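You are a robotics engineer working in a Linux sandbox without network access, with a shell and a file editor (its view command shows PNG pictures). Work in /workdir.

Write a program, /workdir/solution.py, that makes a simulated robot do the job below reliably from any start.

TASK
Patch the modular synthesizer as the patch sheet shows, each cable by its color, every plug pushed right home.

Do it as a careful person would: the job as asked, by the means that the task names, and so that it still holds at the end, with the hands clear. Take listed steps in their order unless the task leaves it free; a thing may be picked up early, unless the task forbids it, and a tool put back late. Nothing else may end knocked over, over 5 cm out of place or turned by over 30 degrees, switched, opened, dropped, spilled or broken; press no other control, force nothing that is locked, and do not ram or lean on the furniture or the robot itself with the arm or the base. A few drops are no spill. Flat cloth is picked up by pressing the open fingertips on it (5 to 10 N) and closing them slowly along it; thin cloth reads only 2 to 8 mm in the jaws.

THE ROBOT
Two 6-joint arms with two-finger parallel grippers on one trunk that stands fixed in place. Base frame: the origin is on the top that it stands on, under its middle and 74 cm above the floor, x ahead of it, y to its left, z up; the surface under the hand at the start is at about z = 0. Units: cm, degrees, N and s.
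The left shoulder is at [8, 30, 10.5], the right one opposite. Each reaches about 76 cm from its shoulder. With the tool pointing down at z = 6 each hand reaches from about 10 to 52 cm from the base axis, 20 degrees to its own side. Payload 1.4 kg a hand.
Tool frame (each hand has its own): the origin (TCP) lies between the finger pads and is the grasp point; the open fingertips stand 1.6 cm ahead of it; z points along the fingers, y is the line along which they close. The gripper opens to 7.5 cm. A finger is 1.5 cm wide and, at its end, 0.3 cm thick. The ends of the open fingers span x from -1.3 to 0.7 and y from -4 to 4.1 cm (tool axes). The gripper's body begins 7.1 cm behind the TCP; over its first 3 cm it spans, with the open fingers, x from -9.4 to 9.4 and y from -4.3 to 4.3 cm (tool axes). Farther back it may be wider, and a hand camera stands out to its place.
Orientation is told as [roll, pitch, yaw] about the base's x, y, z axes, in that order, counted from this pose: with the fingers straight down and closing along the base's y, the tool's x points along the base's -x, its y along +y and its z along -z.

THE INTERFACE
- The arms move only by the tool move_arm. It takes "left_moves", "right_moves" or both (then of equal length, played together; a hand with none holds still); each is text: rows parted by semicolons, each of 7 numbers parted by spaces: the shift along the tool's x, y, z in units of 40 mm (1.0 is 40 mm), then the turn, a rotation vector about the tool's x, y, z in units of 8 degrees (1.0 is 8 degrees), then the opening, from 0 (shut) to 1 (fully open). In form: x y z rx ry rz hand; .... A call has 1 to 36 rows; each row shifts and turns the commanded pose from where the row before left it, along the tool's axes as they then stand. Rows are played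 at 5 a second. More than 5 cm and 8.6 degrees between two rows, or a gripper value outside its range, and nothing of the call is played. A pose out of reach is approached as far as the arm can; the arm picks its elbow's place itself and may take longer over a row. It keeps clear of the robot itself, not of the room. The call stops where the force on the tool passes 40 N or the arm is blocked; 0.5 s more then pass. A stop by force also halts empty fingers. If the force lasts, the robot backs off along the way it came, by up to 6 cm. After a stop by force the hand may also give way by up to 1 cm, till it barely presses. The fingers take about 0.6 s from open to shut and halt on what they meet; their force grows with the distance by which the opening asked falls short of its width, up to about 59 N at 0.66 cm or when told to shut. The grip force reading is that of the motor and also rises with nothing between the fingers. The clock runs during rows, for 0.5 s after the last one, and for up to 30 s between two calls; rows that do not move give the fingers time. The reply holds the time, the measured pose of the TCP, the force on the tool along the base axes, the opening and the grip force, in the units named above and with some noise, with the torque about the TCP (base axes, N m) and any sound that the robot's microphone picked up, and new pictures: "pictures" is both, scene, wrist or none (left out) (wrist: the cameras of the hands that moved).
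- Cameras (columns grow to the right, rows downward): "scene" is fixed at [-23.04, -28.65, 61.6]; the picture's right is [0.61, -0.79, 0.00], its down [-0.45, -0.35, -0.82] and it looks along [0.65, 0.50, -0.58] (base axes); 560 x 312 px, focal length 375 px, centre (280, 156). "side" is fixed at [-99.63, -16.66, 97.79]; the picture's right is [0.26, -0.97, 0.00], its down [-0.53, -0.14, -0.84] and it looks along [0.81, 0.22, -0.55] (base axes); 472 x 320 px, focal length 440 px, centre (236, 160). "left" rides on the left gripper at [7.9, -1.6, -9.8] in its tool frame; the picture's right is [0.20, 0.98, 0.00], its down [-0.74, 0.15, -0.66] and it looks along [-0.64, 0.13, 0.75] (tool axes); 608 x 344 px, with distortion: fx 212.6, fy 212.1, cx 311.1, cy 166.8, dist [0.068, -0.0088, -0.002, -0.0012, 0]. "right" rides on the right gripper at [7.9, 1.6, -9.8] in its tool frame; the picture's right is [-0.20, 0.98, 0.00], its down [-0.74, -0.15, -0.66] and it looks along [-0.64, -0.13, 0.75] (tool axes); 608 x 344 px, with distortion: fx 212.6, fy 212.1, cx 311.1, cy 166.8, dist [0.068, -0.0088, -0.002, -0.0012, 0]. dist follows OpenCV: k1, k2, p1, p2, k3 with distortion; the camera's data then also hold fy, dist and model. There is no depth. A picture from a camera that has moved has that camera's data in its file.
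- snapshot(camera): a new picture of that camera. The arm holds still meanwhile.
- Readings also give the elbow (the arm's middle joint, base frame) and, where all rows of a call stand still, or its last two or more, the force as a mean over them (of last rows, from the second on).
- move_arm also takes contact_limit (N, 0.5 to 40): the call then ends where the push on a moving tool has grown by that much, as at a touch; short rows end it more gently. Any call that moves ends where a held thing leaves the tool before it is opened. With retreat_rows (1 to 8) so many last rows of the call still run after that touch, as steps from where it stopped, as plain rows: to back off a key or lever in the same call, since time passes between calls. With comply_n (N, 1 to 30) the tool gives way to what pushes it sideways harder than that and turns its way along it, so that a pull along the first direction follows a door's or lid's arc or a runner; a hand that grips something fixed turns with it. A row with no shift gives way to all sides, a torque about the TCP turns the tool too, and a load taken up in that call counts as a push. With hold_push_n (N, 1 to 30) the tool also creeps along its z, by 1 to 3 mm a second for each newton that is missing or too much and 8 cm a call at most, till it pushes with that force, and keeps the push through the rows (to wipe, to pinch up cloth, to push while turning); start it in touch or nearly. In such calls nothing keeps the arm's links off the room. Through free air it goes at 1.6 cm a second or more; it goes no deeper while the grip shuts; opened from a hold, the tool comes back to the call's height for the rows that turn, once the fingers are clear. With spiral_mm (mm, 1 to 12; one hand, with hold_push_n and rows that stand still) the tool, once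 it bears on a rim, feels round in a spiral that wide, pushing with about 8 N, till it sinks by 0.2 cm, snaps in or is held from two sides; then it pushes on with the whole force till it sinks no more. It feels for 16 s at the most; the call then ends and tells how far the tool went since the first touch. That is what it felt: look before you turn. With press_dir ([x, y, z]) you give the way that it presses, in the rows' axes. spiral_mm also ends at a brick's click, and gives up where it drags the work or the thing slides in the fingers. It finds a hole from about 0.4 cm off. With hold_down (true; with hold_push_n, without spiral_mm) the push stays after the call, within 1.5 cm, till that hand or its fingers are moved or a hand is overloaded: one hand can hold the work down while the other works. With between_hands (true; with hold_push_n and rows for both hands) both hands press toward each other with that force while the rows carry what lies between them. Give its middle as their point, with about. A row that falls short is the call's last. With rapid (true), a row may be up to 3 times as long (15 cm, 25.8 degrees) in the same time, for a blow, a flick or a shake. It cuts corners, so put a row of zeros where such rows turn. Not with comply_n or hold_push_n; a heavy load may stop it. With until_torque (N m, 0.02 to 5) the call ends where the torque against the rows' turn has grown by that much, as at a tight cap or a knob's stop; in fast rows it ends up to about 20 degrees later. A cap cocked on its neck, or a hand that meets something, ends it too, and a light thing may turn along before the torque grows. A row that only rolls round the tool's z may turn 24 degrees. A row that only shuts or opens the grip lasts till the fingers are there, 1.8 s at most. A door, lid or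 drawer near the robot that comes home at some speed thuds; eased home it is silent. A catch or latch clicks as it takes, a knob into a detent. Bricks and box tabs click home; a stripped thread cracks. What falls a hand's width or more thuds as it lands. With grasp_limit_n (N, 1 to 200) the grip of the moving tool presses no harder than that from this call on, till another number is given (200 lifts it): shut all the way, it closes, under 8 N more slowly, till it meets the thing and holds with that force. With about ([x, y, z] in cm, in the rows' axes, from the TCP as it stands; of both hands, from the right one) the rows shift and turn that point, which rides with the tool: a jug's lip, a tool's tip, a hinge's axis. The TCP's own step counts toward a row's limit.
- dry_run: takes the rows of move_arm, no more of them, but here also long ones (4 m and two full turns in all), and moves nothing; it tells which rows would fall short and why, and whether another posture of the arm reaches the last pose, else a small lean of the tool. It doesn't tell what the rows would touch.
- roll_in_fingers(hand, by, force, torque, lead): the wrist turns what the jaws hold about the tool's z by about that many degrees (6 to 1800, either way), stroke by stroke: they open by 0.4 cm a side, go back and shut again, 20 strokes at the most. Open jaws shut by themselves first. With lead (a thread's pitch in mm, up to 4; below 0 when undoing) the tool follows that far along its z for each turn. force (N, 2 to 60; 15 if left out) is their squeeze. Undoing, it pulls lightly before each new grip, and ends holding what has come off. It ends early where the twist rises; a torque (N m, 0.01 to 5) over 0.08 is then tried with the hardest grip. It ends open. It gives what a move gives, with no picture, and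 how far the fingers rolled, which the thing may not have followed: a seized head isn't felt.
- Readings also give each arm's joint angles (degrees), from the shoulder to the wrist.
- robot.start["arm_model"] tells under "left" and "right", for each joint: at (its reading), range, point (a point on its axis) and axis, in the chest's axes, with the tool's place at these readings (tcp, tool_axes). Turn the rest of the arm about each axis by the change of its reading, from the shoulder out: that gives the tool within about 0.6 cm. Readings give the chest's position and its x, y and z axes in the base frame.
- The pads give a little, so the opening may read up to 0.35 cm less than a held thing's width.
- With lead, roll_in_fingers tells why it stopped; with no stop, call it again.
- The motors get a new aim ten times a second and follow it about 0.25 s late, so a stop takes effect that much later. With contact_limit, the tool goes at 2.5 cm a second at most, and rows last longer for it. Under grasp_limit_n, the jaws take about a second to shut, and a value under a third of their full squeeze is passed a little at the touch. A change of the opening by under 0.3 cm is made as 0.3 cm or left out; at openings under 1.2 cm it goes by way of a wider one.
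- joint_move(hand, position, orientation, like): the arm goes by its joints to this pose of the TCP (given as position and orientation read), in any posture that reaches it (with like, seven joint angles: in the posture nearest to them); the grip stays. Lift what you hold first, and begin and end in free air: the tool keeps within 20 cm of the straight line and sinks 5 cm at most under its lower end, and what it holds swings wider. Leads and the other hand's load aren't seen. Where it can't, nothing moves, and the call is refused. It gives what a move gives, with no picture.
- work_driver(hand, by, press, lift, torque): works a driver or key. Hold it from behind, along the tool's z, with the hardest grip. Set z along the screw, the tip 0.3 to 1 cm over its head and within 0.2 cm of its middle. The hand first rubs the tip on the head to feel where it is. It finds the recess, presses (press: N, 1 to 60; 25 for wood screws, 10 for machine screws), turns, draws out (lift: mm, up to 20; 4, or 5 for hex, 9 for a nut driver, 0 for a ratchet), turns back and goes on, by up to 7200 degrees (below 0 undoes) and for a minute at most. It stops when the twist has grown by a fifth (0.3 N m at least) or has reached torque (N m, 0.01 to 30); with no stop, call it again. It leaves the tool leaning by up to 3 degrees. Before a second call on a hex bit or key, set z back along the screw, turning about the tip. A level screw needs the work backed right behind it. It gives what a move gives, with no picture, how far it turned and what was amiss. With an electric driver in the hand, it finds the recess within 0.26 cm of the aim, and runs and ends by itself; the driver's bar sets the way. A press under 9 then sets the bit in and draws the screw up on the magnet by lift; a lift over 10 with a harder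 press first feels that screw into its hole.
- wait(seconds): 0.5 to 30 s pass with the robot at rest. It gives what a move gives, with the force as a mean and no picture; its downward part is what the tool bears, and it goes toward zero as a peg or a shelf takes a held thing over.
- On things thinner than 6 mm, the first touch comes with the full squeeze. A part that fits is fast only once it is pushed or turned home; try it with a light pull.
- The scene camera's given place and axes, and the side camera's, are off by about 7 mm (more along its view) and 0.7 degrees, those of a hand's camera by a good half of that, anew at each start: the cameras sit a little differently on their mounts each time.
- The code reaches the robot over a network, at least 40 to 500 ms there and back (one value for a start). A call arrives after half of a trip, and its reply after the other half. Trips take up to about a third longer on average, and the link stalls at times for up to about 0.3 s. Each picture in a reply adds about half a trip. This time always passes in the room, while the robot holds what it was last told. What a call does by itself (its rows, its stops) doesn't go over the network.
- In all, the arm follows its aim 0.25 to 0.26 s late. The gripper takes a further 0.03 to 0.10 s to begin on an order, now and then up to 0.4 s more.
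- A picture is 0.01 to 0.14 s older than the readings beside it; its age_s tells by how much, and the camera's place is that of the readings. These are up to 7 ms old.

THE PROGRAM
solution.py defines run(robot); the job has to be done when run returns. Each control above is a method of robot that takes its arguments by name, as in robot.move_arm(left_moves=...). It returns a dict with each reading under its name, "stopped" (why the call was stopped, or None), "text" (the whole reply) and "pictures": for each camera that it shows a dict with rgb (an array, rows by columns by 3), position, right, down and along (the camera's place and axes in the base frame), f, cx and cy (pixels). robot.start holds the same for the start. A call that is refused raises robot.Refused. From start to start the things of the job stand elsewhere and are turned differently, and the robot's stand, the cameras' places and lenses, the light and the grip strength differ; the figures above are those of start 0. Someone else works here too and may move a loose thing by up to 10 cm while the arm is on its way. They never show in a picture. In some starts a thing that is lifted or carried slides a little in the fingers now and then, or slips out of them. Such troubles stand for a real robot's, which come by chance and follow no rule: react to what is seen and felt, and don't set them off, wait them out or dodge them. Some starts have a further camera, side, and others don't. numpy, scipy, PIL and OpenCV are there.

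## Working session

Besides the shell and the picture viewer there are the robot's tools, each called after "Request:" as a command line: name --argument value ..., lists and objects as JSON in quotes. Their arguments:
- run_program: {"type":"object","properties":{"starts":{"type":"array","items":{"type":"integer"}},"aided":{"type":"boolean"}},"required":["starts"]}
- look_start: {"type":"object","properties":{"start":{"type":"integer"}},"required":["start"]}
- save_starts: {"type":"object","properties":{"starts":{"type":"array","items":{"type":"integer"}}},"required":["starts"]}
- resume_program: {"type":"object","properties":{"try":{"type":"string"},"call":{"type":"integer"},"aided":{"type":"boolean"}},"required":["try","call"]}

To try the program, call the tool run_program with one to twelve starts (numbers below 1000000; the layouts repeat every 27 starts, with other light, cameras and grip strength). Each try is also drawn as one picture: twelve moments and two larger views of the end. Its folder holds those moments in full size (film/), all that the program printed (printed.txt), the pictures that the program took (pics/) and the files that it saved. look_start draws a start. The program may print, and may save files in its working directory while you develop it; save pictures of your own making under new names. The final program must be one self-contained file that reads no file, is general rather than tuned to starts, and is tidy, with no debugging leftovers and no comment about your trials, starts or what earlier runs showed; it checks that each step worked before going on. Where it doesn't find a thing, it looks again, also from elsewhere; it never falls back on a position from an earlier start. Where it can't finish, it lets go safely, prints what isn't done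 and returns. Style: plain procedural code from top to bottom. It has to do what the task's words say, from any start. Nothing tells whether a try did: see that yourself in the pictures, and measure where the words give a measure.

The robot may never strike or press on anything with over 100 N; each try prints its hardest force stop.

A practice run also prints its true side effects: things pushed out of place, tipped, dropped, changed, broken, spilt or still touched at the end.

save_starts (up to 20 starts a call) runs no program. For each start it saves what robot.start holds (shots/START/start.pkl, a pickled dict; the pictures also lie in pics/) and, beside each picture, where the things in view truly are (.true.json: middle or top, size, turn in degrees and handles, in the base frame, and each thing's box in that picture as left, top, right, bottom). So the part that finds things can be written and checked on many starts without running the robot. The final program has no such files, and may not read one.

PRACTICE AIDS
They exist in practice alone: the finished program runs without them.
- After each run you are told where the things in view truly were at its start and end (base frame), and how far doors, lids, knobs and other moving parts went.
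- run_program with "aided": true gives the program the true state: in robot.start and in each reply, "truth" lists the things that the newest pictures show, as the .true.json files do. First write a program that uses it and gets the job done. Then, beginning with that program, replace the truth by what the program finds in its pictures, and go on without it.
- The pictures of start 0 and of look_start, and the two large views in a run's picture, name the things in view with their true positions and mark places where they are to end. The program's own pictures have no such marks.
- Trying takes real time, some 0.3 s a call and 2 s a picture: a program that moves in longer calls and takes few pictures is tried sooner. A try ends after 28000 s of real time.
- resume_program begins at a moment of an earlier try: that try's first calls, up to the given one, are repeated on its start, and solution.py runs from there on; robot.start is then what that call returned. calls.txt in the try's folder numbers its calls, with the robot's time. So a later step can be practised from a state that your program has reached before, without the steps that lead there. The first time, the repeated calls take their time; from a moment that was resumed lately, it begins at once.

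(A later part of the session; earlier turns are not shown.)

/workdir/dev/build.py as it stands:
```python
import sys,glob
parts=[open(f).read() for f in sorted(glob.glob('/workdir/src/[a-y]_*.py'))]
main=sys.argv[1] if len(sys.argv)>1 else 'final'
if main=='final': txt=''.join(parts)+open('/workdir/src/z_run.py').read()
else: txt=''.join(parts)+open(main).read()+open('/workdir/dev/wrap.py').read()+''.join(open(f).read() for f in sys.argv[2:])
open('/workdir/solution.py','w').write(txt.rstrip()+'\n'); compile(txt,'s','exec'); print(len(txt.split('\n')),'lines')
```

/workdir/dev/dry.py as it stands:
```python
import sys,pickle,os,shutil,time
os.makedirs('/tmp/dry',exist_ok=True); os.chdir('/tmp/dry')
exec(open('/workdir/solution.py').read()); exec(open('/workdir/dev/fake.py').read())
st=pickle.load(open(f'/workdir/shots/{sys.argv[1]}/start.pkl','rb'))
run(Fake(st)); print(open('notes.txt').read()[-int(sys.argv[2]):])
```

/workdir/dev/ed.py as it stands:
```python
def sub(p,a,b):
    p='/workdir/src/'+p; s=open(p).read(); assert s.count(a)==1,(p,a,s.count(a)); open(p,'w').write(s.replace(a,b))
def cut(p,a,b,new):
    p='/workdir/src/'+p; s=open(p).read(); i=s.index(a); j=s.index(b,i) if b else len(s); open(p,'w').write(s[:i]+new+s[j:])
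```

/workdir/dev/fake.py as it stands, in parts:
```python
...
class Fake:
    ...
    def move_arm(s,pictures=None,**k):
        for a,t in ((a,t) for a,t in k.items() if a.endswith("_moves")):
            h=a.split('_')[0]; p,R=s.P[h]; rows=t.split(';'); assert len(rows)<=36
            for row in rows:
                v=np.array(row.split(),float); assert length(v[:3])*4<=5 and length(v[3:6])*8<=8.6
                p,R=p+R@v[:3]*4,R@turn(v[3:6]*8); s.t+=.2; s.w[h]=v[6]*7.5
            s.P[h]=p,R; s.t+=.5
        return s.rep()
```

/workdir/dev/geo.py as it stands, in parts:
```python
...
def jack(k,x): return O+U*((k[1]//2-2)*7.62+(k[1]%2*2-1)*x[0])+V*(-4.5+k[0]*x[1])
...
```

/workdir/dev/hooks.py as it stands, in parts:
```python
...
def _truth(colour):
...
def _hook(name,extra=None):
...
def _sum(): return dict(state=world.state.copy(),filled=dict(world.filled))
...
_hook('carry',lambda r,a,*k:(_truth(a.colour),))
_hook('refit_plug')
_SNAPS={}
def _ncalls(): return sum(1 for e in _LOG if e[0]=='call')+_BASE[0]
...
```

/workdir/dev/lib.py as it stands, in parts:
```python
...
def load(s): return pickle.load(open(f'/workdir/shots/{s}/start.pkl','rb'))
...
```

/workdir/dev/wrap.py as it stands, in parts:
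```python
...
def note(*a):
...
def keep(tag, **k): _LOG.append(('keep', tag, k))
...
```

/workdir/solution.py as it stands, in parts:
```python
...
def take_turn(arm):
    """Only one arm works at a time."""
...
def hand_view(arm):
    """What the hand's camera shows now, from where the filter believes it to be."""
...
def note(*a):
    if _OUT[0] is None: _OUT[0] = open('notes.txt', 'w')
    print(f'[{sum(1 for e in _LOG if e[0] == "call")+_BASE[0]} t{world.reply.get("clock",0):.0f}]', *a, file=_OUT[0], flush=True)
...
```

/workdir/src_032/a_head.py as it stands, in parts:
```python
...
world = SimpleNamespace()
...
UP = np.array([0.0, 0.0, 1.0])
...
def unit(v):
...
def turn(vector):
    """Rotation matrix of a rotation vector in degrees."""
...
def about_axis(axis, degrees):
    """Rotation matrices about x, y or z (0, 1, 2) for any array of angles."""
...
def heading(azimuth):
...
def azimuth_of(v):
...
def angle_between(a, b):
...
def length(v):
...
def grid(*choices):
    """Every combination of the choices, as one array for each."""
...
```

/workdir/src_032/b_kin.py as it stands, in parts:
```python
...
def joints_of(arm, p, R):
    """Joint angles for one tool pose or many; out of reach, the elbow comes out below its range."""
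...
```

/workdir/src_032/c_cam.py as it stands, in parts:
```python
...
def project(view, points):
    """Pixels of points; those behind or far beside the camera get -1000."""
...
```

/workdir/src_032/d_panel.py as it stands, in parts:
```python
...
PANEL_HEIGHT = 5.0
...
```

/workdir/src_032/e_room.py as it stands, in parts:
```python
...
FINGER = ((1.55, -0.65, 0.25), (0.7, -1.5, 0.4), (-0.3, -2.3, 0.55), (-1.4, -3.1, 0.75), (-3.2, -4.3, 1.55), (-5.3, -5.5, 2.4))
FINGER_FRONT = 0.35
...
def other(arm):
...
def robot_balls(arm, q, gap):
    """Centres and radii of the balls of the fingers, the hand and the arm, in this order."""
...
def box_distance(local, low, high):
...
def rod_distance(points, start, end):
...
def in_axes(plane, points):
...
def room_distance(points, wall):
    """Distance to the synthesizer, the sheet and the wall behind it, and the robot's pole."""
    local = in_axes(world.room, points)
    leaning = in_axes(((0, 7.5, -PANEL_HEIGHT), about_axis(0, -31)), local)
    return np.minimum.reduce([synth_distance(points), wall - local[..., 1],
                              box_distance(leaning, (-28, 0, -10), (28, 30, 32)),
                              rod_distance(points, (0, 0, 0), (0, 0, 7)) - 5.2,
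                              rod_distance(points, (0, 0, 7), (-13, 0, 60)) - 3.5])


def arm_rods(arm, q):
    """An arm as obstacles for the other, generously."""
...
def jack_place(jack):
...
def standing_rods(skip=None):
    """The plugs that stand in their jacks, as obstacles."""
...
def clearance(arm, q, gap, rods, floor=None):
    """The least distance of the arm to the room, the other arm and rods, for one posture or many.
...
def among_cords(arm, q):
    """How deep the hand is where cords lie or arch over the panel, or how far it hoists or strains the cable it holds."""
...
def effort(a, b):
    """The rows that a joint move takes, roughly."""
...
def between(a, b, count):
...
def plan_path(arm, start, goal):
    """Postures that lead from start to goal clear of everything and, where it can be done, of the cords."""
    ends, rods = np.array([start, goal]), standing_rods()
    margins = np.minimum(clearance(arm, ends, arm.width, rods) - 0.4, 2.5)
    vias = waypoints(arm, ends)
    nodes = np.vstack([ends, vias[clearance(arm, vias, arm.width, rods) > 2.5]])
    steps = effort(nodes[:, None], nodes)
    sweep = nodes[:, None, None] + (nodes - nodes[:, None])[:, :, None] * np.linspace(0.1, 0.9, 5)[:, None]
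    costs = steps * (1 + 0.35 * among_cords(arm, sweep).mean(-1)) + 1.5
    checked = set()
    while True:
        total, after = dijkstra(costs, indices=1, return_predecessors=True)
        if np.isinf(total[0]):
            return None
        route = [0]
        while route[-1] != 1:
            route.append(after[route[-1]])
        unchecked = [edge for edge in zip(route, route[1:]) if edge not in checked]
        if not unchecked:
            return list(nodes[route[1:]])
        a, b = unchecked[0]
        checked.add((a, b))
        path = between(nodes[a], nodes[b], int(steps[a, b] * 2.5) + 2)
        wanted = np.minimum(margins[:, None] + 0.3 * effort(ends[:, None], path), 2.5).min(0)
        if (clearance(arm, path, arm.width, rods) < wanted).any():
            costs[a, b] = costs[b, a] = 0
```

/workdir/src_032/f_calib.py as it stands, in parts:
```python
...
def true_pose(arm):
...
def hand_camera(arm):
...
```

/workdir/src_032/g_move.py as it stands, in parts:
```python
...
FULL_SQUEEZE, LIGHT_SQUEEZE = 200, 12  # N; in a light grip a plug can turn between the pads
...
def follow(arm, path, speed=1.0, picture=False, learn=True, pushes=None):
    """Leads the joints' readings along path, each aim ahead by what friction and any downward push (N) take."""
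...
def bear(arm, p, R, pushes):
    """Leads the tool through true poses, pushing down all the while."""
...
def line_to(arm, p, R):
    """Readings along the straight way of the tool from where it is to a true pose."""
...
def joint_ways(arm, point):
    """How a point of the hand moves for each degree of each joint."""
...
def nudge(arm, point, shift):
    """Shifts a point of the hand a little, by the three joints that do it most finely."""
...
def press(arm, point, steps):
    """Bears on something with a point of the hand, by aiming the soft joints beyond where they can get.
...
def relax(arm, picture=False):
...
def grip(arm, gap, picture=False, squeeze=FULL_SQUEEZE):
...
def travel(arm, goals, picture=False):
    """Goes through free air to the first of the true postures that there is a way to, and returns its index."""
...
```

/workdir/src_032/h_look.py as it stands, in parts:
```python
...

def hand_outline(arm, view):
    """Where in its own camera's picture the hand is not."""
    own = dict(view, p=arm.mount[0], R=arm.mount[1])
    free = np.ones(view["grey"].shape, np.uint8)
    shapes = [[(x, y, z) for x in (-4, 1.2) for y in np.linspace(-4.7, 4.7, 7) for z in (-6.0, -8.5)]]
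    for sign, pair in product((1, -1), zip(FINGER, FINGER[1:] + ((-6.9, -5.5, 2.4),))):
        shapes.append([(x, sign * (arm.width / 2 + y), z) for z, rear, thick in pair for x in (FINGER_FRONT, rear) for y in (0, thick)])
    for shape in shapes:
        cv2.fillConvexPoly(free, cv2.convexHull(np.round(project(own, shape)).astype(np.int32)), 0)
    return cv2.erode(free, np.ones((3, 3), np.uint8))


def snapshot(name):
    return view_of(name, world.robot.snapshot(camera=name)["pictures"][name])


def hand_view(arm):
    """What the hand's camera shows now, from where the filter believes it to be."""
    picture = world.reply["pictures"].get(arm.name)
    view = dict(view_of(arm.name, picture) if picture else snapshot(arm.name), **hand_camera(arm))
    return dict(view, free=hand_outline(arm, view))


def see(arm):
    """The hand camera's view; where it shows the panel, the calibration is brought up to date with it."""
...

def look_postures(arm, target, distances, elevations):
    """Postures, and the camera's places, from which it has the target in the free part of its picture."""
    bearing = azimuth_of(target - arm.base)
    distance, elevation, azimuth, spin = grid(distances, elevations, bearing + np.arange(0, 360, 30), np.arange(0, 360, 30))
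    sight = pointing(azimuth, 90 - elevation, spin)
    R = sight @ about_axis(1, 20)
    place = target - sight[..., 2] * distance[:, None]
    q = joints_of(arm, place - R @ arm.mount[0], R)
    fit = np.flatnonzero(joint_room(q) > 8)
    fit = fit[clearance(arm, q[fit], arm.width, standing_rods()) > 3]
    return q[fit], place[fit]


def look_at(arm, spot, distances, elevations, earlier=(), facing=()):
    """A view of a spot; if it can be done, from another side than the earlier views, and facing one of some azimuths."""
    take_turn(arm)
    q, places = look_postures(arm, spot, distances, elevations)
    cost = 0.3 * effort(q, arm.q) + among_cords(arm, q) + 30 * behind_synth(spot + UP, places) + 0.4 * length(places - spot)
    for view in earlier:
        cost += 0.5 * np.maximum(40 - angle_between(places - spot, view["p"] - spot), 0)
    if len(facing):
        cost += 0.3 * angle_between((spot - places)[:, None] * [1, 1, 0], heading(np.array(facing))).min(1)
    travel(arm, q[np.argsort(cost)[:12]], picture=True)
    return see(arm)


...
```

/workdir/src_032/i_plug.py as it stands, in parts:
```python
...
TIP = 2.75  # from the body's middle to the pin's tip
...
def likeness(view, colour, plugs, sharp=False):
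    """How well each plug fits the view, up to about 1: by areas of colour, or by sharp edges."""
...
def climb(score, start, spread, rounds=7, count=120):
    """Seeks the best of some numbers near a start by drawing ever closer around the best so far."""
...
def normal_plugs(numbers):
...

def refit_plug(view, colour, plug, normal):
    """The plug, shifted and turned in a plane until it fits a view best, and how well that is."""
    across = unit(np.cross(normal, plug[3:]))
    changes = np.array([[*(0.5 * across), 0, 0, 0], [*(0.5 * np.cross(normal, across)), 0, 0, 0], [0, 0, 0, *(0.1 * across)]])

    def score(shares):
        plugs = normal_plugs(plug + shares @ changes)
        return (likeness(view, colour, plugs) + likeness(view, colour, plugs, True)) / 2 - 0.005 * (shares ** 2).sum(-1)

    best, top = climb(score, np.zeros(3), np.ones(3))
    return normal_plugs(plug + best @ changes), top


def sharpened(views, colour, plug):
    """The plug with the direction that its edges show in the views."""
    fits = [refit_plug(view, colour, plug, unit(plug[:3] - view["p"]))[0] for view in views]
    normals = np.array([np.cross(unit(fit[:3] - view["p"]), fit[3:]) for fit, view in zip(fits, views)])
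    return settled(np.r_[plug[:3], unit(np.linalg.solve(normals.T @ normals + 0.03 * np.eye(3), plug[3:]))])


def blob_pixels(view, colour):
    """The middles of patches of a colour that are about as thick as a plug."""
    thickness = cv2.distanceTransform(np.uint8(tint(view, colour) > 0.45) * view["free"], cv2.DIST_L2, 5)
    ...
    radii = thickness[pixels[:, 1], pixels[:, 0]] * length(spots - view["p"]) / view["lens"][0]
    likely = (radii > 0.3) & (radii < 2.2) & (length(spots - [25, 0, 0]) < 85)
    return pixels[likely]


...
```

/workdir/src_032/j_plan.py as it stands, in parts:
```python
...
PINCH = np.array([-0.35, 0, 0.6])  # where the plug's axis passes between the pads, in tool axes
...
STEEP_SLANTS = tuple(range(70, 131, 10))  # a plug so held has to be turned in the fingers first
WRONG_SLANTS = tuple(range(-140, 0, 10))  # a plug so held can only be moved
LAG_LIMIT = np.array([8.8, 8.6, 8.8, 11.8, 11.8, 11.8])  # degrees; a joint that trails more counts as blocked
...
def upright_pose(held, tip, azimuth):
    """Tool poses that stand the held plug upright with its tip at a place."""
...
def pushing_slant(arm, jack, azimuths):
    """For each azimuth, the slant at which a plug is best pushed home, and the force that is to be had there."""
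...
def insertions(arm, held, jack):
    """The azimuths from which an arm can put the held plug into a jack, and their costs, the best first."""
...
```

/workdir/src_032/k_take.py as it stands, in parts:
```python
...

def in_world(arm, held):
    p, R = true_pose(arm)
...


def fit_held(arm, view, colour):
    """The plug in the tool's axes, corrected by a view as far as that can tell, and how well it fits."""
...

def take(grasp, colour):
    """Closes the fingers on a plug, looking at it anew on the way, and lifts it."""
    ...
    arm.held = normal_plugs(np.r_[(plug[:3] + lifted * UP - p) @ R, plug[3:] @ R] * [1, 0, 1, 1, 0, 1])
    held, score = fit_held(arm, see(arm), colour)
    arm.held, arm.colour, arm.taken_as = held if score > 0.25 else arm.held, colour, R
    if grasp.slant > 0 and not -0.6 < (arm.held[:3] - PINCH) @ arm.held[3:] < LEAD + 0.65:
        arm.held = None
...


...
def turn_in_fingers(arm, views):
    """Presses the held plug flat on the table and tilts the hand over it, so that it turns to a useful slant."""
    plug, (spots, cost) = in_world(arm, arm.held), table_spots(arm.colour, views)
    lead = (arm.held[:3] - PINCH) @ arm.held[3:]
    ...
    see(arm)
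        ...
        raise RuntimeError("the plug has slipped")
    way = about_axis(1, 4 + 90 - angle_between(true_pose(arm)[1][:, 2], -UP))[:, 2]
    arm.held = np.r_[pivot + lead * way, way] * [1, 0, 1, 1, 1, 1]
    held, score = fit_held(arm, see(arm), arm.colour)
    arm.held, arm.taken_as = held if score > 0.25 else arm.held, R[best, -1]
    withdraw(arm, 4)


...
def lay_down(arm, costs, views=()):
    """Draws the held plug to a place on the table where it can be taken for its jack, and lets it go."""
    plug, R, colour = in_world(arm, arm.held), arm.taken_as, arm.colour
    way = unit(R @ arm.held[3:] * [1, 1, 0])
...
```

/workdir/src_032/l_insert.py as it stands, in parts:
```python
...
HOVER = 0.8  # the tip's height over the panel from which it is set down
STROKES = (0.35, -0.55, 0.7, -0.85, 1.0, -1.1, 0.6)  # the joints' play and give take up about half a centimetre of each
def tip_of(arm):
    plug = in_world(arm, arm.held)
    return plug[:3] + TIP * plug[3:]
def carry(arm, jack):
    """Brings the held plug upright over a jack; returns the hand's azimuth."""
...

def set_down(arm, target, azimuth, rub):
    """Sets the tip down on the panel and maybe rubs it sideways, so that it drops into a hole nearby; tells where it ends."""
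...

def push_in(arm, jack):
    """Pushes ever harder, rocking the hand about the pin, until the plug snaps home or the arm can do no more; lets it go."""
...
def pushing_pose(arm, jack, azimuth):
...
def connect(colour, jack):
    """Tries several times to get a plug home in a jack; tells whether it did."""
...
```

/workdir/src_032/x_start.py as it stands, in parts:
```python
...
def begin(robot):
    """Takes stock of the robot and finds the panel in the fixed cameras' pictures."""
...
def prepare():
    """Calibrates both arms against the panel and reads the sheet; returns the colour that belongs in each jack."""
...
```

```bash
cd /workdir && python3 - <<'E'
import sys; sys.path.insert(0,'dev')
from ed import *
sub('e_room.py','rod_distance(points, (0, 0, 7), (-13, 0, 60)) - 3.5','rod_distance(points, (0, 0, 7), (-18, 0, 80)) - 4')
sub('e_room.py','ends, rods = np.array([start, goal]), standing_rods()','ends, rods = np.array([start, goal]), standing_rods() + arm_rods(other(arm), other(arm).q)')
cut('h_look.py','def hand_outline','def snapshot','''def finger_shapes(width, sign):
    """Convex pieces of a finger, by their corners in tool axes."""
    return [np.array([(x, sign * (width / 2 + y), z) for z, rear, thick in pair for x in (FINGER_FRONT, rear) for y in (0, thick)])
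            for pair in zip(FINGER, FINGER[1:] + ((-6.9, -5.5, 2.4),))]


def uncovered(view, shapes):
    """Where in a view none of some convex shapes is."""
    free = np.ones(view["grey"].shape, np.uint8)
    for shape in shapes:
        cv2.fillConvexPoly(free, cv2.convexHull(np.round(project(view, shape)).astype(np.int32)), 0)
    return cv2.erode(free, np.ones((3, 3), np.uint8))


''')
sub('h_look.py','''    return dict(view, free=hand_outline(arm, view))''','''    palm = np.column_stack(grid((-4, 1.2), np.linspace(-4.7, 4.7, 7), (-6.0, -8.5)))
    hand = [palm, *finger_shapes(arm.width, 1), *finger_shapes(arm.width, -1)]
    return dict(view, free=uncovered(dict(view, p=arm.mount[0], R=arm.mount[1]), hand))''')
sub('h_look.py','def look_postures(arm, target, distances, elevations):','def look_postures(arm, target, distances, elevations, rods):')
sub('h_look.py','clearance(arm, q[fit], arm.width, standing_rods()) > 3]','clearance(arm, q[fit], arm.width, rods) > 3]')
sub('h_look.py','look_postures(arm, spot, distances, elevations)\n','look_postures(arm, spot, distances, elevations, standing_rods())\n')
sub('h_look.py','    for view in earlier:\n','    cost += world.dice.uniform(0, 1, len(q))\n    for view in earlier:\n')
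sub('i_plug.py','(length(spots - [25, 0, 0]) < 85)','(spots[:, 0] > -10) & (box_distance(in_axes(world.room, spots), (-65, -52, -9), (65, 25, 0)) < 0)')
cut('i_plug.py','def refit_plug','def sharpened','''def adjusted(view, colour, plug, changes):
    """The plug that fits a view best when changed by about as much as each of some changes, and how well it fits."""
    def score(shares):
        plugs = normal_plugs(plug + shares @ changes)
        return (likeness(view, colour, plugs) + likeness(view, colour, plugs, True)) / 2 - 0.005 * (shares ** 2).sum(-1)

    best, top = climb(score, np.zeros(len(changes)), np.ones(len(changes)), count=40 * len(changes))
    return normal_plugs(plug + best @ changes), top


def shifting(v):
    return np.r_[v, 0, 0, 0]


def tilting(v):
    return np.r_[0, 0, 0, v]


def refit_plug(view, colour, plug, normal):
    """The plug, shifted and turned in a plane until it fits a view best, and how well that is."""
    across = unit(np.cross(normal, plug[3:]))
    return adjusted(view, colour, plug, [shifting(0.5 * across), shifting(0.5 * np.cross(normal, across)), tilting(0.1 * across)])


''')
cut('k_take.py','def in_world','def take(','''def held_plug(arm):
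    p, R = true_pose(arm)
    return np.r_[p + R @ arm.held[:3], R @ arm.held[3:]]


def hold(arm, plug):
    """Notes that the hand holds a plug that is so placed now."""
    p, R = true_pose(arm)
    arm.held = np.r_[(plug[:3] - p) @ R, plug[3:] @ R]


def check_held(arm):
    """Corrects the held plug's place by the hand's own camera, as far as that can tell: not along the line of sight."""
    view = see(arm)
    plug, side = held_plug(arm), true_pose(arm)[1][:, 1]
    across = unit(np.cross(plug[:3] - view["p"], side))
    plug, score = adjusted(view, arm.colour, plug, [shifting(0.5 * across), shifting(0.08 * side), tilting(0.04 * side)])
    if score > 0.25:
        hold(arm, plug)


''')
sub('k_take.py','''    held, score = fit_held(arm, see(arm), colour)
    arm.held, arm.colour, arm.taken_as = held if score > 0.25 else arm.held, colour, R
''','''    arm.colour, arm.taken_as = colour, R
    check_held(arm)
''')
sub('k_take.py','''    way = about_axis(1, 4 + 90 - angle_between(true_pose(arm)[1][:, 2], -UP))[:, 2]
    arm.held = np.r_[pivot + lead * way, way] * [1, 0, 1, 1, 1, 1]
    held, score = fit_held(arm, see(arm), arm.colour)
    arm.held, arm.taken_as = held if score > 0.25 else arm.held, R[best, -1]
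''','''    way = about_axis(1, TURNED_SLANT)[:, 2]
    arm.held, arm.taken_as = np.r_[pivot + lead * way, way] * [1, 0, 1, 1, 1, 1], R[best, -1]
    check_held(arm)
''')
sub('k_take.py','plug, (spots, cost) = in_world(arm, arm.held), table_spots','plug, (spots, cost) = held_plug(arm), table_spots')
sub('k_take.py','plug, R, colour = in_world(arm, arm.held), arm.taken_as','plug, R, colour = held_plug(arm), arm.taken_as')
sub('j_plan.py','WRONG_SLANTS =','TURNED_SLANT = 68  # which leaves it about so\nWRONG_SLANTS =')
sub('l_insert.py','plug = in_world(arm, arm.held)','plug = held_plug(arm)')
cut('l_insert.py','def set_down','def push_in','''def post_watch(arm, jack, azimuth):
    """Brings the other hand's camera to where it has the held plug in view from the side, all the way into the jack."""
    helper, spot = other(arm), jack_place(jack) + 2.5 * UP
    entering, pushing = (joints_of(arm, *pose) for pose in (upright_pose(arm.held, jack_place(jack), azimuth), pushing_pose(arm, jack, azimuth)))
    q, places = look_postures(helper, spot, (19, 23, 28, 34), (22, 35, 48), standing_rods() + arm_rods(arm, arm.q) + arm_rods(arm, pushing))
    sights = spot + unit(places - spot)[:, None] * np.arange(3, 19, 0.8)[:, None]
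    centres, radii = robot_balls(arm, entering, 1.1)
    cost = 20 * ((length(sights[:, :, None] - centres) - radii).min((1, 2)) < 1)
    cost = cost + 4 * sum(rod_distance(sights, a, b + UP * 2).min(1) < 1.6 for a, b, _ in standing_rods())
    cost += 8 * (unit((spot - places) * [1, 1, 0]) @ heading(azimuth) + 0.2) ** 2 + 0.4 * length(places - spot)
    cost += 0.5 * among_cords(helper, q) + 0.1 * effort(q, helper.q) + world.dice.uniform(0, 0.5, len(q))
    helper.parked = False
    travel(helper, q[np.argsort(cost)[:12]], picture=True)


def watched(arm, plug, changes):
    """Corrects where the held plug is by the other hand's view of it."""
    view, (p, R) = see(other(arm)), true_pose(arm)
    near = finger_shapes(arm.width, np.sign((view["p"] - p) @ R[:, 1]))
    view["free"] = view["free"] * uncovered(view, [p + shape @ R.T for shape in near])
    plug, score = adjusted(view, arm.colour, plug, changes)
    if score > 0.2:
        hold(arm, plug)


def watch_tip(arm, azimuth, doubt):
    ahead, aside = heading(azimuth), heading(azimuth + 90)
    watched(arm, held_plug(arm), [shifting(doubt * ahead), shifting(0.15 * aside), shifting(max(doubt - 0.2, 0) * UP), tilting(0.4 * doubt * ahead)])


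def set_down(arm, target, azimuth, rub):
    """Sets the tip down on the panel and maybe rubs it sideways, so that it drops into a hole nearby."""
    hover = HOVER if rub else 2 * HOVER
    follow(arm, line_to(arm, *upright_pose(arm.held, target + UP * hover, azimuth)), speed=0.3)
    watch_tip(arm, azimuth, 0.2)
    for _ in range(3):
        tip = tip_of(arm)
        fall = joint_ways(arm, tip)[1]
        miss = target + fall * hover / fall[2] - tip
        if length(miss - fall * miss[2] / fall[2]) > (0.08 if rub else 0.4) or abs(miss[2]) > 0.4:
            nudge(arm, tip, miss)
    sink = tip_of(arm)[2] - target[2] + (0.35 if rub else 0.7)
    steps = [(sink * share, 0, 0.7) for share in np.linspace(0.3, 1, 4 if rub else 7)] + [(sink, 0, 2.5 if rub else 1.5)] * 2
    if rub:
        steps += [(sink, stroke, 2.5) for stroke in STROKES for _ in range(3)] + [(sink, 0, push) for push in (2.5, 5, 6, 6, 6)]
    if not press(arm, tip_of(arm), steps) or arm.width < 0.85:
        raise RuntimeError("the plug has slipped")
    relax(arm)


def insert(arm, jack):
    """Finds a jack with the tip of the held plug; returns the hand's azimuth."""
    azimuth, place = carry(arm, jack), jack_place(jack)
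    see(arm)
    post_watch(arm, jack, azimuth)
    watch_tip(arm, azimuth, 0.4)
    azimuth = min(insertions(arm, arm.held, jack)[0], key=lambda option: abs(option - azimuth), default=None)
    if azimuth is None:
        raise RuntimeError("the plug sits awkwardly in the fingers")
    set_down(arm, place + heading(azimuth + 90), azimuth, rub=False)
    for offset in (0, 0, 0.15, -0.15, 0.3, -0.3):
        hold(arm, held_plug(arm) + shifting((PANEL_HEIGHT - tip_of(arm)[2]) * UP))
        watch_tip(arm, azimuth, 0.2)
        set_down(arm, place + (offset - 0.1) * heading(azimuth), azimuth, rub=True)
        miss = tip_of(arm) - place
        if miss[2] < -0.2 and length(miss[:2]) < 0.5:
            world.filled[jack] = arm.colour
            return azimuth
    raise RuntimeError("the plug did not find the jack")


def lean_of(arm, jack, azimuth, depth):
    """By how much the plug in a jack leans towards an azimuth, as the sine of the angle."""
    ahead = heading(azimuth)
    upright = np.r_[jack_place(jack) + (TIP - depth) * UP, -UP]
    hold(arm, upright)
    watched(arm, upright, [0.1 * (shifting(TIP * ahead) - tilting(ahead)), shifting(0.2 * UP), shifting(0.04 * ahead)])
    return -held_plug(arm)[3:] @ ahead


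def stand_up(arm, jack, azimuth):
    """With the pin in the mouth of the jack and a light grip, the hand swings up over the plug and sets it upright."""
    grip(arm, 0, squeeze=LIGHT_SQUEEZE)
    (p, R), ahead = true_pose(arm), heading(azimuth)
    sways = 0.2 * np.sin(np.radians(np.arange(0, 721, 45)))
    bear(arm, p + sways[:, None] * ahead, R, np.linspace(6, 12, len(sways)))
    relax(arm)
    p, R = true_pose(arm)
    pivot = arm.held[:3] - ((arm.held[:3] - PINCH) @ arm.held[3:]) * arm.held[3:]
    turns = np.linspace(0, pushing_slant(arm, jack, np.array([azimuth]))[0][0] - angle_between(R[:, 2], -UP), 10)
    axes = np.array([turn(-np.cross(UP, ahead) * angle) @ R for angle in turns])
    bear(arm, p + R @ pivot - axes @ pivot, axes, 4)
    for _ in range(3):
        lean = lean_of(arm, jack, azimuth, 0.6)
        if abs(lean) < 0.04:
            break
        p, R = true_pose(arm)
        bear(arm, p - between(0, 3.5 * lean, 3) * ahead, R, 4)
    relax(arm)


''')
E
grep -n 'in_world\|fit_held\|hand_outline' src/*.py dev/hooks.py | cut -c1-150
```

```text
dev/hooks.py:33:_hook('fit_held',lambda r,a,v,c,*k:(_truth(c),))
```

```bash
cd /workdir && python3 - <<'E'
s=open('dev/hooks.py').read()
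s=s.replace("_hook('fit_held',lambda r,a,v,c,*k:(_truth(c),))\n","_hook('check_held',lambda r,a:(a.held,_truth(a.colour)))\n")
s=s.replace("_hook('refit_plug')\n","""_hook('refit_plug'); _hook('post_watch',lambda r,a,j,az:(length(hand_camera(other(a))['p']-jack_place(j)),azimuth_of(jack_place(j)-hand_camera(other(a))['p'])-az))
_watched0,_adjusted0,_LASTFIT=watched,adjusted,[0,0]
def adjusted(view,*a):
    r=_adjusted0(view,*a); _LASTFIT[:]=r,view; return r
def watched(arm,plug,changes):
    _watched0(arm,plug,changes); (fit,score),view=_LASTFIT; T=_truth(arm.colour); t=min(T,key=lambda t:length(np.array(t[0])-fit[:3])) if T else None
    keep('watched',n=_ncalls(),view={k:view[k] for k in('name','p','R','lens')},own=np.packbits(view['free']),pose=true_pose(arm),width=arm.width,plug=plug,changes=changes,fit=fit,score=score,truth=t,colour=arm.colour,arm=arm.name,balance=dict(world.balance),**_sum())
    a=unit(true_pose(arm)[1][:,2]*[1,1,0]); B=np.array([a,np.cross(UP,a),UP])
    note('   watched',f'{score:.2f} marks{"marks" in view:d} moved',B@(fit[:3]-plug[:3]),f'lean {-57.3*plug[3:]@a:.0f}->{-57.3*fit[3:]@a:.1f}',*(('err',B@(fit[:3]-t[0]),'truetilt',t[2],f'{t[2]*math.cos(math.radians(t[1]+90-azimuth_of(a))):.0f}') if t else ()))
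""")
open('dev/hooks.py','w').write(s)
E
cat > dev/x1.py <<'E'
def run(robot):
    begin(robot); wanted=prepare()
    for jack,colour in list(wanted.items())[:4]:
        connect(colour,jack)
E
python3 dev/build.py dev/x1.py dev/hooks.py && python3 dev/dry.py 4 200
```

```text
1867 lines
CRASH tring>", line 1741, in prepare
  File "<string>", line 1802, in g
  File "<string>", line 876, in calibrate
RuntimeError: the panel is not to be seen

cpu 3 calls 8
n
  File "<string>", line 1747, in run
  File "<string>", line 1741, in prepare
  File "<string>", line 1802, in g
  File "<string>", line 876, in calibrate
RuntimeError: the panel is not to be seen
```

Request:
run_program --starts '[4,13]' --aided true

```text
start 4: the program ran to its end; ended at 101 s after 32 calls; force stops 0; side effects: md yellow b is still touched; picture: runs/033_start4/film.png
truly, at the start (base frame, cm): yellow patch cable middle [49.2, 29.2, 0.3]; yellow plug middle [40.6, 35.4, 0.6], turned -130.0 degrees; yellow plug middle [38.1, 32.5, 0.6], turned -130.0 degrees; red patch cable middle [69.2, 46.6, 0.3]; red plug middle [60.7, 54.0, 0.6], turned -122.0 degrees; red plug middle [58.7, 50.8, 0.6], turned -122.0 degrees; green patch cable middle [57.0, 30.9, 0.3]; green plug middle [51.9, 41.9, 0.6], turned -161.0 degrees; green plug middle [48.4, 40.7, 0.6], turned -161.0 degrees; blue patch cable middle [11.7, 1.2, 0.4]; blue plug middle [9.2, 12.7, 0.6], turned -157.0 degrees; blue plug middle [5.5, 10.2, 0.6], turned -162.0 degrees; white patch cable middle [17.3, -5.7, 0.3]; white plug middle [15.1, 5.6, 0.6], turned -157.0 degrees; white plug middle [11.9, 4.0, 0.6], turned -164.0 degrees; patch sheet middle [55.0, -3.1, 13.3], turned -133.0 degrees
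truly, at the end (base frame, cm): yellow patch cable middle [51.4, 30.9, 9.1]; yellow plug middle [39.5, 36.7, 1.0], turned -142.0 degrees; yellow plug middle [49.4, 22.8, 12.1], turned -110.0 degrees; red patch cable middle [69.2, 46.6, 0.3]; red plug middle [60.7, 54.0, 0.6], turned -122.0 degrees; red plug middle [58.7, 50.8, 0.6], turned -122.0 degrees; green patch cable middle [57.0, 30.9, 0.3]; green plug middle [51.9, 41.9, 0.6], turned -161.0 degrees; green plug middle [48.4, 40.7, 0.6], turned -161.0 degrees; blue patch cable middle [11.7, 1.2, 0.4]; blue plug middle [9.2, 12.7, 0.6], turned -157.0 degrees; blue plug middle [5.5, 10.2, 0.6], turned -162.0 degrees; white patch cable middle [17.3, -5.7, 0.3]; white plug middle [15.1, 5.6, 0.6], turned -157.0 degrees; white plug middle [11.9, 4.0, 0.6], turned -164.0 degrees; modular synthesizer middle [38.8, 9.2, 3.2], turned -142.0 degrees
CRASH umpy._core._exceptions._UFuncOutputCastingError: Cannot cast ufunc 'add' output from dtype('float64') to dtype('int64') with casting rule 'same_kind'

cpu 8 calls 32

start 13: the program ran to its end; ended at 67 s after 21 calls; force stops 0; side effects: md yellow a is still touched; picture: runs/033_start13/film.png
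truly, at the start (base frame, cm): yellow patch cable middle [24.1, -12.0, 0.3]; yellow plug middle [16.2, -18.3, 0.6], turned -62.0 degrees; yellow plug middle [17.9, -21.7, 0.6], turned -62.0 degrees; red patch cable middle [14.9, -4.6, 0.3]; red plug middle [3.9, -7.2, 0.6], turned -67.0 degrees; red plug middle [5.3, -10.7, 0.6], turned -67.0 degrees; green patch cable middle [22.1, 8.3, 0.3]; green plug middle [13.4, -1.1, 0.6], turned -34.0 degrees; green plug middle [16.5, -3.2, 0.6], turned -34.0 degrees; blue patch cable middle [72.7, -49.8, 0.3]; blue plug middle [61.6, -52.0, 0.6], turned -69.0 degrees; blue plug middle [62.9, -55.5, 0.6], turned -69.0 degrees; white patch cable middle [61.9, -45.5, 0.3]; white plug middle [50.6, -45.3, 0.6], turned -81.0 degrees; white plug middle [51.2, -49.1, 0.6], turned -81.0 degrees; modular synthesizer middle [46.8, -18.9, 3.2], turned -47.0 degrees
truly, at the end (base frame, cm): yellow patch cable middle [28.9, -4.6, 9.5]; yellow plug middle [32.0, -9.4, 11.7], turned -50.0 degrees; yellow plug middle [24.3, -13.9, 0.8], turned -28.0 degrees; red patch cable middle [14.9, -4.6, 0.3]; red plug middle [3.9, -7.2, 0.6], turned -67.0 degrees; red plug middle [5.3, -10.7, 0.6], turned -67.0 degrees; green patch cable middle [22.1, 8.3, 0.3]; green plug middle [13.4, -1.1, 0.6], turned -34.0 degrees; green plug middle [16.5, -3.2, 0.6], turned -34.0 degrees; blue patch cable middle [72.7, -49.8, 0.3]; blue plug middle [61.6, -52.0, 0.6], turned -69.0 degrees; blue plug middle [62.9, -55.5, 0.6], turned -69.0 degrees; white patch cable middle [61.9, -45.5, 0.3]; white plug middle [50.6, -45.3, 0.6], turned -81.0 degrees; white plug middle [51.2, -49.1, 0.6], turned -81.0 degrees; modular synthesizer middle [46.8, -18.9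, 3.2], turned -47.0 degrees
CRASH umpy._core._exceptions._UFuncOutputCastingError: Cannot cast ufunc 'add' output from dtype('float64') to dtype('int64') with casting rule 'same_kind'

cpu 5 calls 21
```

```bash
cd /workdir && python3 - <<'E'
import sys; sys.path.insert(0,'dev')
from ed import *
sub('l_insert.py','cost = 20 * ((length','cost = 20.0 * ((length')
sub('l_insert.py','cost = cost + 4 * sum(','cost += 4 * sum(')
s=open('dev/fake.py').read().replace('s.w[h]=v[6]*7.5','s.w[h]=max(v[6]*7.5,1.08)')
s+='''    def joint_move(s,hand,position,orientation,like): return s.rep()
'''
open('dev/fake.py','w').write(s)
E
cat > dev/dry2.py <<'E'
"""crash check of the handling code with a blind kinematic robot: dry2.py START NCHARS"""
import sys,pickle,os,json,glob
os.makedirs('/tmp/dry',exist_ok=True); os.chdir('/tmp/dry')
exec(open('/workdir/solution.py').read()); exec(open('/workdir/dev/fake.py').read())
st=pickle.load(open(f'/workdir/shots/{sys.argv[1]}/start.pkl','rb'))
T=[t for f in glob.glob(f'/workdir/shots/{sys.argv[1]}/pics/*true.json') for t in json.load(open(f))['things']]
def calibrate(arm): take_turn(arm)
def read_sheet(): return [('yellow',[('out',0),('in',2)]),('red',[('out',2),('in',4)]),('green',[('out',1),('in',6)]),('blue',[('out',4),('in',8)]),('white',[('out',6),('in',9)])]
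def locate(c):
    P={tuple(t['centre']):np.r_[t['centre'],heading(t['yaw']-90)] for t in T if t['name']==c+' plug'}
    return list(P.values()) or [np.r_[25,0,.6,-1,0,0.]],[]
def refit_plug(v,c,p,n): return p,1
def see(arm): return hand_view(arm)
_rep=Fake.rep
def rep(s):
    r=_rep(s); r['heard']='snap' if world.dice.random()<.1 else None; return r
Fake.rep=rep
run(Fake(st)); print(open('notes.txt').read()[-int(sys.argv[2]):])
E
python3 dev/build.py dev/x1.py dev/hooks.py && time python3 dev/dry2.py 4 1500 | cut -c1-200
```

```text
1867 lines
cpu 5 calls 196
02  0.  ] lean 7->8.1
[168 t440]    watched -0.06 marks0 moved [-0.11 -0.02  0.  ] lean -0->1.8
[171 t448] heard snap
[171 t449] set_down [left [40.18 11.12  5.  ] -43.00] -> None rel [-3.23 -1.15 -5.33] []
[171 t449]    watched -0.09 marks0 moved [ 0.09 -0.13  0.  ] lean 12->14.7
[172 t452]    watched -0.11 marks0 moved [-0.05 -0.02  0.  ] lean 0->5.3
[175 t461] set_down [left [40.18 11.12  5.  ] -43.00] -> None rel [-2.34 -0.78 -4.83] []
[175 t461]    watched -0.08 marks0 moved [-0.06 -0.04  0.  ] lean 11->13.6
[176 t465]    watched -0.11 marks0 moved [0.07 0.02 0.  ] lean 0->0.6
[179 t474] set_down [left [40.28 11.02  5.  ] -43.00] -> None rel [-1.42 -0.44 -4.46] []
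[179 t474]    watched -0.09 marks0 moved [0.11 0.01 0.  ] lean 9->11.7
[180 t477]    watched -0.10 marks0 moved [-0.01 -0.    0.  ] lean 0->3.5
[183 t486] set_down [left [40.07 11.23  5.  ] -43.00] -> None rel [-1.16 -0.31 -4.19] []
[183 t486]    watched -0.09 marks0 moved [-0.06 -0.07  0.  ] lean 11->12.9
[184 t489]    watched -0.11 marks0 moved [-0.08  0.    0.  ] lean 0->0.4
[185 t489] heard snap
[187 t498] set_down [left [40.39 10.92  5.  ] -43.00] -> None rel [-0.17 -0.19 -4.05] []
[187 t498] insert [left [in 4]] -> -43.00
[189 t503] ## bear  => 
[190 t503] heard snap
[191 t507] ## bear  => 
[191 t507]    watched -0.08 marks0 moved [0.18 0.03 0.02] lean 0->3.7
[195 t510] push_in [left [in 4]] -> None
[195 t510] ## push_in  => 
[196 t512] plug_in [red [in 4]] -> None
[196 t512] connect [red [in 4]] -> True

real	0m6.355s
user	0m5.967s
sys	0m0.211s
```

Request:
run_program --starts '[4,13]' --aided true

```text
start 4: the program ran to its end; ended at 592 s after 231 calls; force stops 0; side effects: none; picture: runs/034_start4/film.png
truly, at the start (base frame, cm): yellow patch cable middle [49.2, 29.2, 0.3]; yellow plug middle [40.6, 35.4, 0.6], turned -130.0 degrees; yellow plug middle [38.1, 32.5, 0.6], turned -130.0 degrees; red patch cable middle [69.2, 46.6, 0.3]; red plug middle [60.7, 54.0, 0.6], turned -122.0 degrees; red plug middle [58.7, 50.8, 0.6], turned -122.0 degrees; green patch cable middle [57.0, 30.9, 0.3]; green plug middle [51.9, 41.9, 0.6], turned -161.0 degrees; green plug middle [48.4, 40.7, 0.6], turned -161.0 degrees; blue patch cable middle [11.7, 1.2, 0.4]; blue plug middle [9.2, 12.7, 0.6], turned -157.0 degrees; blue plug middle [5.5, 10.2, 0.6], turned -162.0 degrees; white patch cable middle [17.3, -5.7, 0.3]; white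 plug middle [15.1, 5.6, 0.6], turned -157.0 degrees; white plug middle [11.9, 4.0, 0.6], turned -164.0 degrees; patch sheet middle [55.0, -3.1, 13.3], turned -133.0 degrees
truly, at the end (base frame, cm): yellow patch cable middle [48.8, 20.3, 7.2]; yellow plug middle [49.5, 23.0, 6.2], turned -68.0 degrees; yellow plug middle [46.0, 15.3, 6.2], turned -62.0 degrees; red patch cable middle [40.8, 18.3, 5.9]; red plug middle [40.0, 10.6, 6.2], turned 111.0 degrees; red plug middle [43.6, 18.3, 6.2], turned -96.0 degrees; green patch cable middle [59.3, 28.9, 0.3]; green plug middle [66.4, 39.8, 0.6], turned 139.0 degrees; green plug middle [56.8, 41.9, 0.6], turned 164.0 degrees; blue patch cable middle [11.7, 1.2, 0.4]; blue plug middle [9.2, 12.7, 0.6], turned -157.0 degrees; blue plug middle [5.5, 10.2, 0.6], turned -162.0 degrees; white patch cable middle [17.3, -5.7, 0.3]; white plug middle [15.1, 5.6, 0.6], turned -157.0 degrees; white plug middle [11.9, 4.0, 0.6], turned -164.0 degrees; modular synthesizer middle [38.8, 9.2, 3.2], turned -142.0 degrees
cpu 24 calls 231

start 13: the program ran to its end; ended at 378 s after 161 calls; force stops 0; side effects: none; picture: runs/034_start13/film.png
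truly, at the start (base frame, cm): yellow patch cable middle [24.1, -12.0, 0.3]; yellow plug middle [16.2, -18.3, 0.6], turned -62.0 degrees; yellow plug middle [17.9, -21.7, 0.6], turned -62.0 degrees; red patch cable middle [14.9, -4.6, 0.3]; red plug middle [3.9, -7.2, 0.6], turned -67.0 degrees; red plug middle [5.3, -10.7, 0.6], turned -67.0 degrees; green patch cable middle [22.1, 8.3, 0.3]; green plug middle [13.4, -1.1, 0.6], turned -34.0 degrees; green plug middle [16.5, -3.2, 0.6], turned -34.0 degrees; blue patch cable middle [72.7, -49.8, 0.3]; blue plug middle [61.6, -52.0, 0.6], turned -69.0 degrees; blue plug middle [62.9, -55.5, 0.6], turned -69.0 degrees; white patch cable middle [61.9, -45.5, 0.3]; white plug middle [50.6, -45.3, 0.6], turned -81.0 degrees; white plug middle [51.2, -49.1, 0.6], turned -81.0 degrees; modular synthesizer middle [46.8, -18.9, 3.2], turned -47.0 degrees
truly, at the end (base frame, cm): yellow patch cable middle [34.0, -14.4, 4.1]; yellow plug middle [32.0, -9.5, 6.2], turned -53.0 degrees; yellow plug middle [41.2, -28.0, 0.6], turned 174.0 degrees; red patch cable middle [39.1, -17.1, 6.6]; red plug middle [45.3, -17.9, 6.2], turned 158.0 degrees; red plug middle [37.2, -15.0, 6.2], turned -59.0 degrees; green patch cable middle [25.3, -5.7, 1.8]; green plug middle [7.8, -1.7, 0.6], turned -93.0 degrees; green plug middle [36.4, -18.8, 2.8], turned 77.0 degrees; blue patch cable middle [72.7, -49.8, 0.3]; blue plug middle [61.6, -52.0, 0.6], turned -69.0 degrees; blue plug middle [62.9, -55.5, 0.6], turned -69.0 degrees; white patch cable middle [61.9, -45.5, 0.3]; white plug middle [50.6, -45.3, 0.6], turned -81.0 degrees; white plug middle [51.2, -49.1, 0.6], turned -81.0 degrees; modular synthesizer middle [46.8,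 -18.9, 3.2], turned -47.0 degrees
cpu 22 calls 161
```

```bash
cd /workdir; python3 dev/s.py 034; grep -hE '##|heard|STOP|watched|post_watch|set_down|plug_in' runs/034_start13/notes.txt | sed -E 's/set_down.*rel (\[[^]]*\]).*/sd \1/; s/ +/ /g; s/(## \w+) .*=>/\1/' | cut -c1-150 | head -70
```

```text
034_start13 t=378 calls=161 ok: y:out0/1 r:out2/1 r:in4/1
  [48-65] y:in2 52s Rs120t30w1.1 p-1 X  the plug sits awkwardly in the fingers
  [72-73] y:in2 5s  X  found no free way
     x4 more
034_start4 t=592 calls=231 ok: y:out0/1 y:in2/-1 r:out2/-1 r:in4/-1
  [10-29] y:out0 54s Ls80t6w1.04 p-1 X  the plug sits awkwardly in the fingers
  [78-109] y:in2 82s Ls110t20w1.04 p1 [109]blocked X  the arm was stopped
  [128-160] r:out2 83s Ls130t40w1.04 p1 [160]blocked X  the arm was stopped
  [178-184] r:in4 18s Ls44t33! X  the grip is too near an end of the plug
  [187-211] r:in4 64s Ls50t31w1.04 p1 [211]blocked X  the arm was stopped
[9 t38] >> plug_in [yellow [out 0]]
[22 t72] post_watch [right [out 0] 43.58] -> None 28.9247583505047 -130.44150710957726
[22 t72] watched 0.68 marks1 moved [ 0.35 -0.03 0.09] lean 0->7.0 err [-0.36 0.76 0.29] truetilt 1 1
[24 t75] watched 0.69 marks1 moved [0.14 0.24 0. ] lean 0->-2.2 err [-0.23 0.94 0.29] truetilt 6 6
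[26 t78] sd [0.54 1.21 0.11]
[27 t78] watched 0.70 marks1 moved [-0.23 -0.2 0. ] lean -0->-0.1 err [-0.44 0.81 0.25] truetilt 4 4
[29 t81] watched 0.61 marks1 moved [0.04 0.03 0. ] lean 0->-0.4 err [-0.38 0.81 0.23] truetilt 4 4
[32 t90] sd [-0.14 0.07 -0.75]
[34 t96] ## bear z6.6 al-1 sd0 ht54 slant55/58 w1.14 F10 g14
[36 t101] ## bear z6.6 al-3 sd0 ht24 slant27/58 w1.14 F2 g13
[37 t101] watched 0.51 marks1 moved [ 0.12 -0. -0.37] lean 0->2.8 err [-0.33 0.8 0.18] truetilt 3 3
[38 t103] ## bear z6.6 al-3 sd0 ht24 slant27/27 w1.14 F4 g13
[39 t103] watched 0.52 marks1 moved [ 0.12 -0. -0.37] lean 0->2.8 err [-0.34 0.8 0.18] truetilt 3 3
[40 t105] ## bear z6.6 al-3 sd0 ht24 slant27/27 w1.14 F4 g13
[41 t105] watched 0.53 marks1 moved [ 0.13 -0. -0.43] lean 0->2.5 err [-0.32 0.8 0.12] truetilt 3 3
[42 t107] ## bear z6.6 al-2 sd0 ht25 slant27/27 w1.14 F4 g13
[45 t110] heard snap
[45 t114] ## bear z6.2 al-2 sd0 ht23 slant25/27 w1.1 F10 g26
[47 t117] ## push_in z6.2 al-2 sd0 ht24 slant26/0 w2.58 F0 g0
[48 t119] plug_in [yellow [out 0]] -> None
[48 t119] >> plug_in [yellow [in 2]]
[61 t157] ## bear z1.0 al-103 sd30 ht34 slant74/119 w1.14 F8 g13
[63 t161] ## turn_in_fingers z4.7 al-103 sd30 ht34 slant74/68 w1.06 F-1 g55
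[65 t171] post_watch [right [in 2] 51.58] -> None 35.23217567517489 -103.1970326829476
[65 t171] watched 0.56 marks1 moved [-0.22 0.15 -0.08] lean 0->7.4 err [-0.25 0.91 0.2 ] truetilt 6 4
[65 t171] plug_in [yellow [in 2]] RAISED the plug sits awkwardly in the fingers
[72 t185] >> plug_in [yellow [in 2]]
[73 t190] plug_in [yellow [in 2]] RAISED found no free way
[76 t194] >> plug_in [yellow [in 2]]
[76 t194] plug_in [yellow [in 2]] RAISED found no free way
[78 t195] >> plug_in [yellow [in 2]]
[78 t195] plug_in [yellow [in 2]] RAISED found no free way
[80 t197] >> plug_in [yellow [in 2]]
[80 t197] plug_in [yellow [in 2]] RAISED found no free way
[82 t199] >> plug_in [yellow [in 2]]
[82 t199] plug_in [yellow [in 2]] RAISED found no free way
[84 t201] >> plug_in [red [out 2]]
[97 t235] post_watch [right [out 2] 27.58] -> None 35.56207371771886 -113.44604913028681
[97 t235] watched 0.51 marks1 moved [0.37 0.06 0.08] lean 1->12.5 err [-0.4 0.64 0.31] truetilt 7 7
[99 t239] watched 0.63 marks1 moved [-0.06 -0.08 0. ] lean -0->-2.8 err [-0.56 0.65 0.36] truetilt 6 6
[101 t243] sd [0.42 0.91 0.09]
[102 t243] watched 0.56 marks1 moved [-0.02 -0.07 0. ] lean -0->0.4 err [-0.54 0.68 0.25] truetilt 4 4
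[104 t245] watched 0.55 marks1 moved [-0.01 0.11 0. ] lean 0->0.3 err [-0.52 0.6 0.21] truetilt 4 4
[107 t255] sd [-0.21 0.09 -0.68]
[109 t260] ## bear z6.6 al-2 sd-0 ht54 slant56/58 w1.1 F9 g12
[111 t265] ## bear z6.6 al-4 sd-0 ht24 slant28/58 w1.1 F-0 g12
[112 t265] watched 0.30 marks1 moved [ 0.05 -0. -0.31] lean 0->1.3 err [-0.57 0.59 0.24] truetilt 4 4
[115 t267] heard snap
[115 t272] ## bear z6.2 al-2 sd-0 ht23 slant25/26 w1.1 F10 g26
[117 t274] ## push_in z6.2 al-2 sd-0 ht24 slant26/0 w2.58 F1 g0
[118 t276] plug_in [red [out 2]] -> None
[118 t276] >> plug_in [red [in 4]]
[134 t327] post_watch [right [in 4] 19.58] -> None 35.3694232435684 -100.53410146179638
[134 t327] watched 0.41 marks1 moved [ 0.35 -0.05 0.06] lean 1->7.3 err [-0.49 0.63 0.27] truetilt 7 -4
[136 t330] watched 0.53 marks1 moved [-0.02 0.18 0. ] lean -0->1.4 err [-0.51 0.67 0.34] truetilt 1 -1
[138 t334] sd [0.06 1.33 0.14]
[139 t334] watched 0.58 marks1 moved [-0.04 -0.1 0. ] lean 3->2.2 err [-0.53 0.62 0.15] truetilt 2 -1
[141 t336] watched 0.62 marks1 moved [-0. -0.01 0. ] lean 0->2.0 err [-0.58 0.67 0.23] truetilt 1 -1
[144 t346] sd [-0.07 0.02 -0.37]
[146 t352] ## bear z6.7 al1 sd2 ht59 slant58/64 w1.1 F9 g12
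[148 t356] ## bear z6.8 al3 sd3 ht25 slant22/64 w1.14 F2 g14
[149 t356] watched 0.35 marks1 moved [ 0.14 -0. -0.27] lean 0->3.5 err [-0.57 0.57 0.08] truetilt 4 -3
[150 t359] ## bear z6.8 al2 sd2 ht25 slant23/28 w1.14 F3 g13
[151 t359] watched 0.36 marks1 moved [ 0.16 -0. -0.25] lean 0->3.6 err [-0.55 0.57 0.1 ] truetilt 3 -2
[152 t361] ## bear z6.8 al2 sd2 ht25 slant23/29 w1.14 F5 g13
[153 t361] watched 0.35 marks1 moved [ 0.14 -0. -0.26] lean 0->3.9 err [-0.56 0.57 0.09] truetilt 3 -2
[154 t363] ## bear z6.8 al1 sd2 ht26 slant24/29 w1.14 F4 g13
[157 t369] ## bear z6.7 al1 sd1 ht25 slant25/29 w1.1 F11 g26
[158 t369] heard snap
[158 t374] ## bear z6.2 al0 sd0 ht24 slant24/29 w1.1 F16 g26
```

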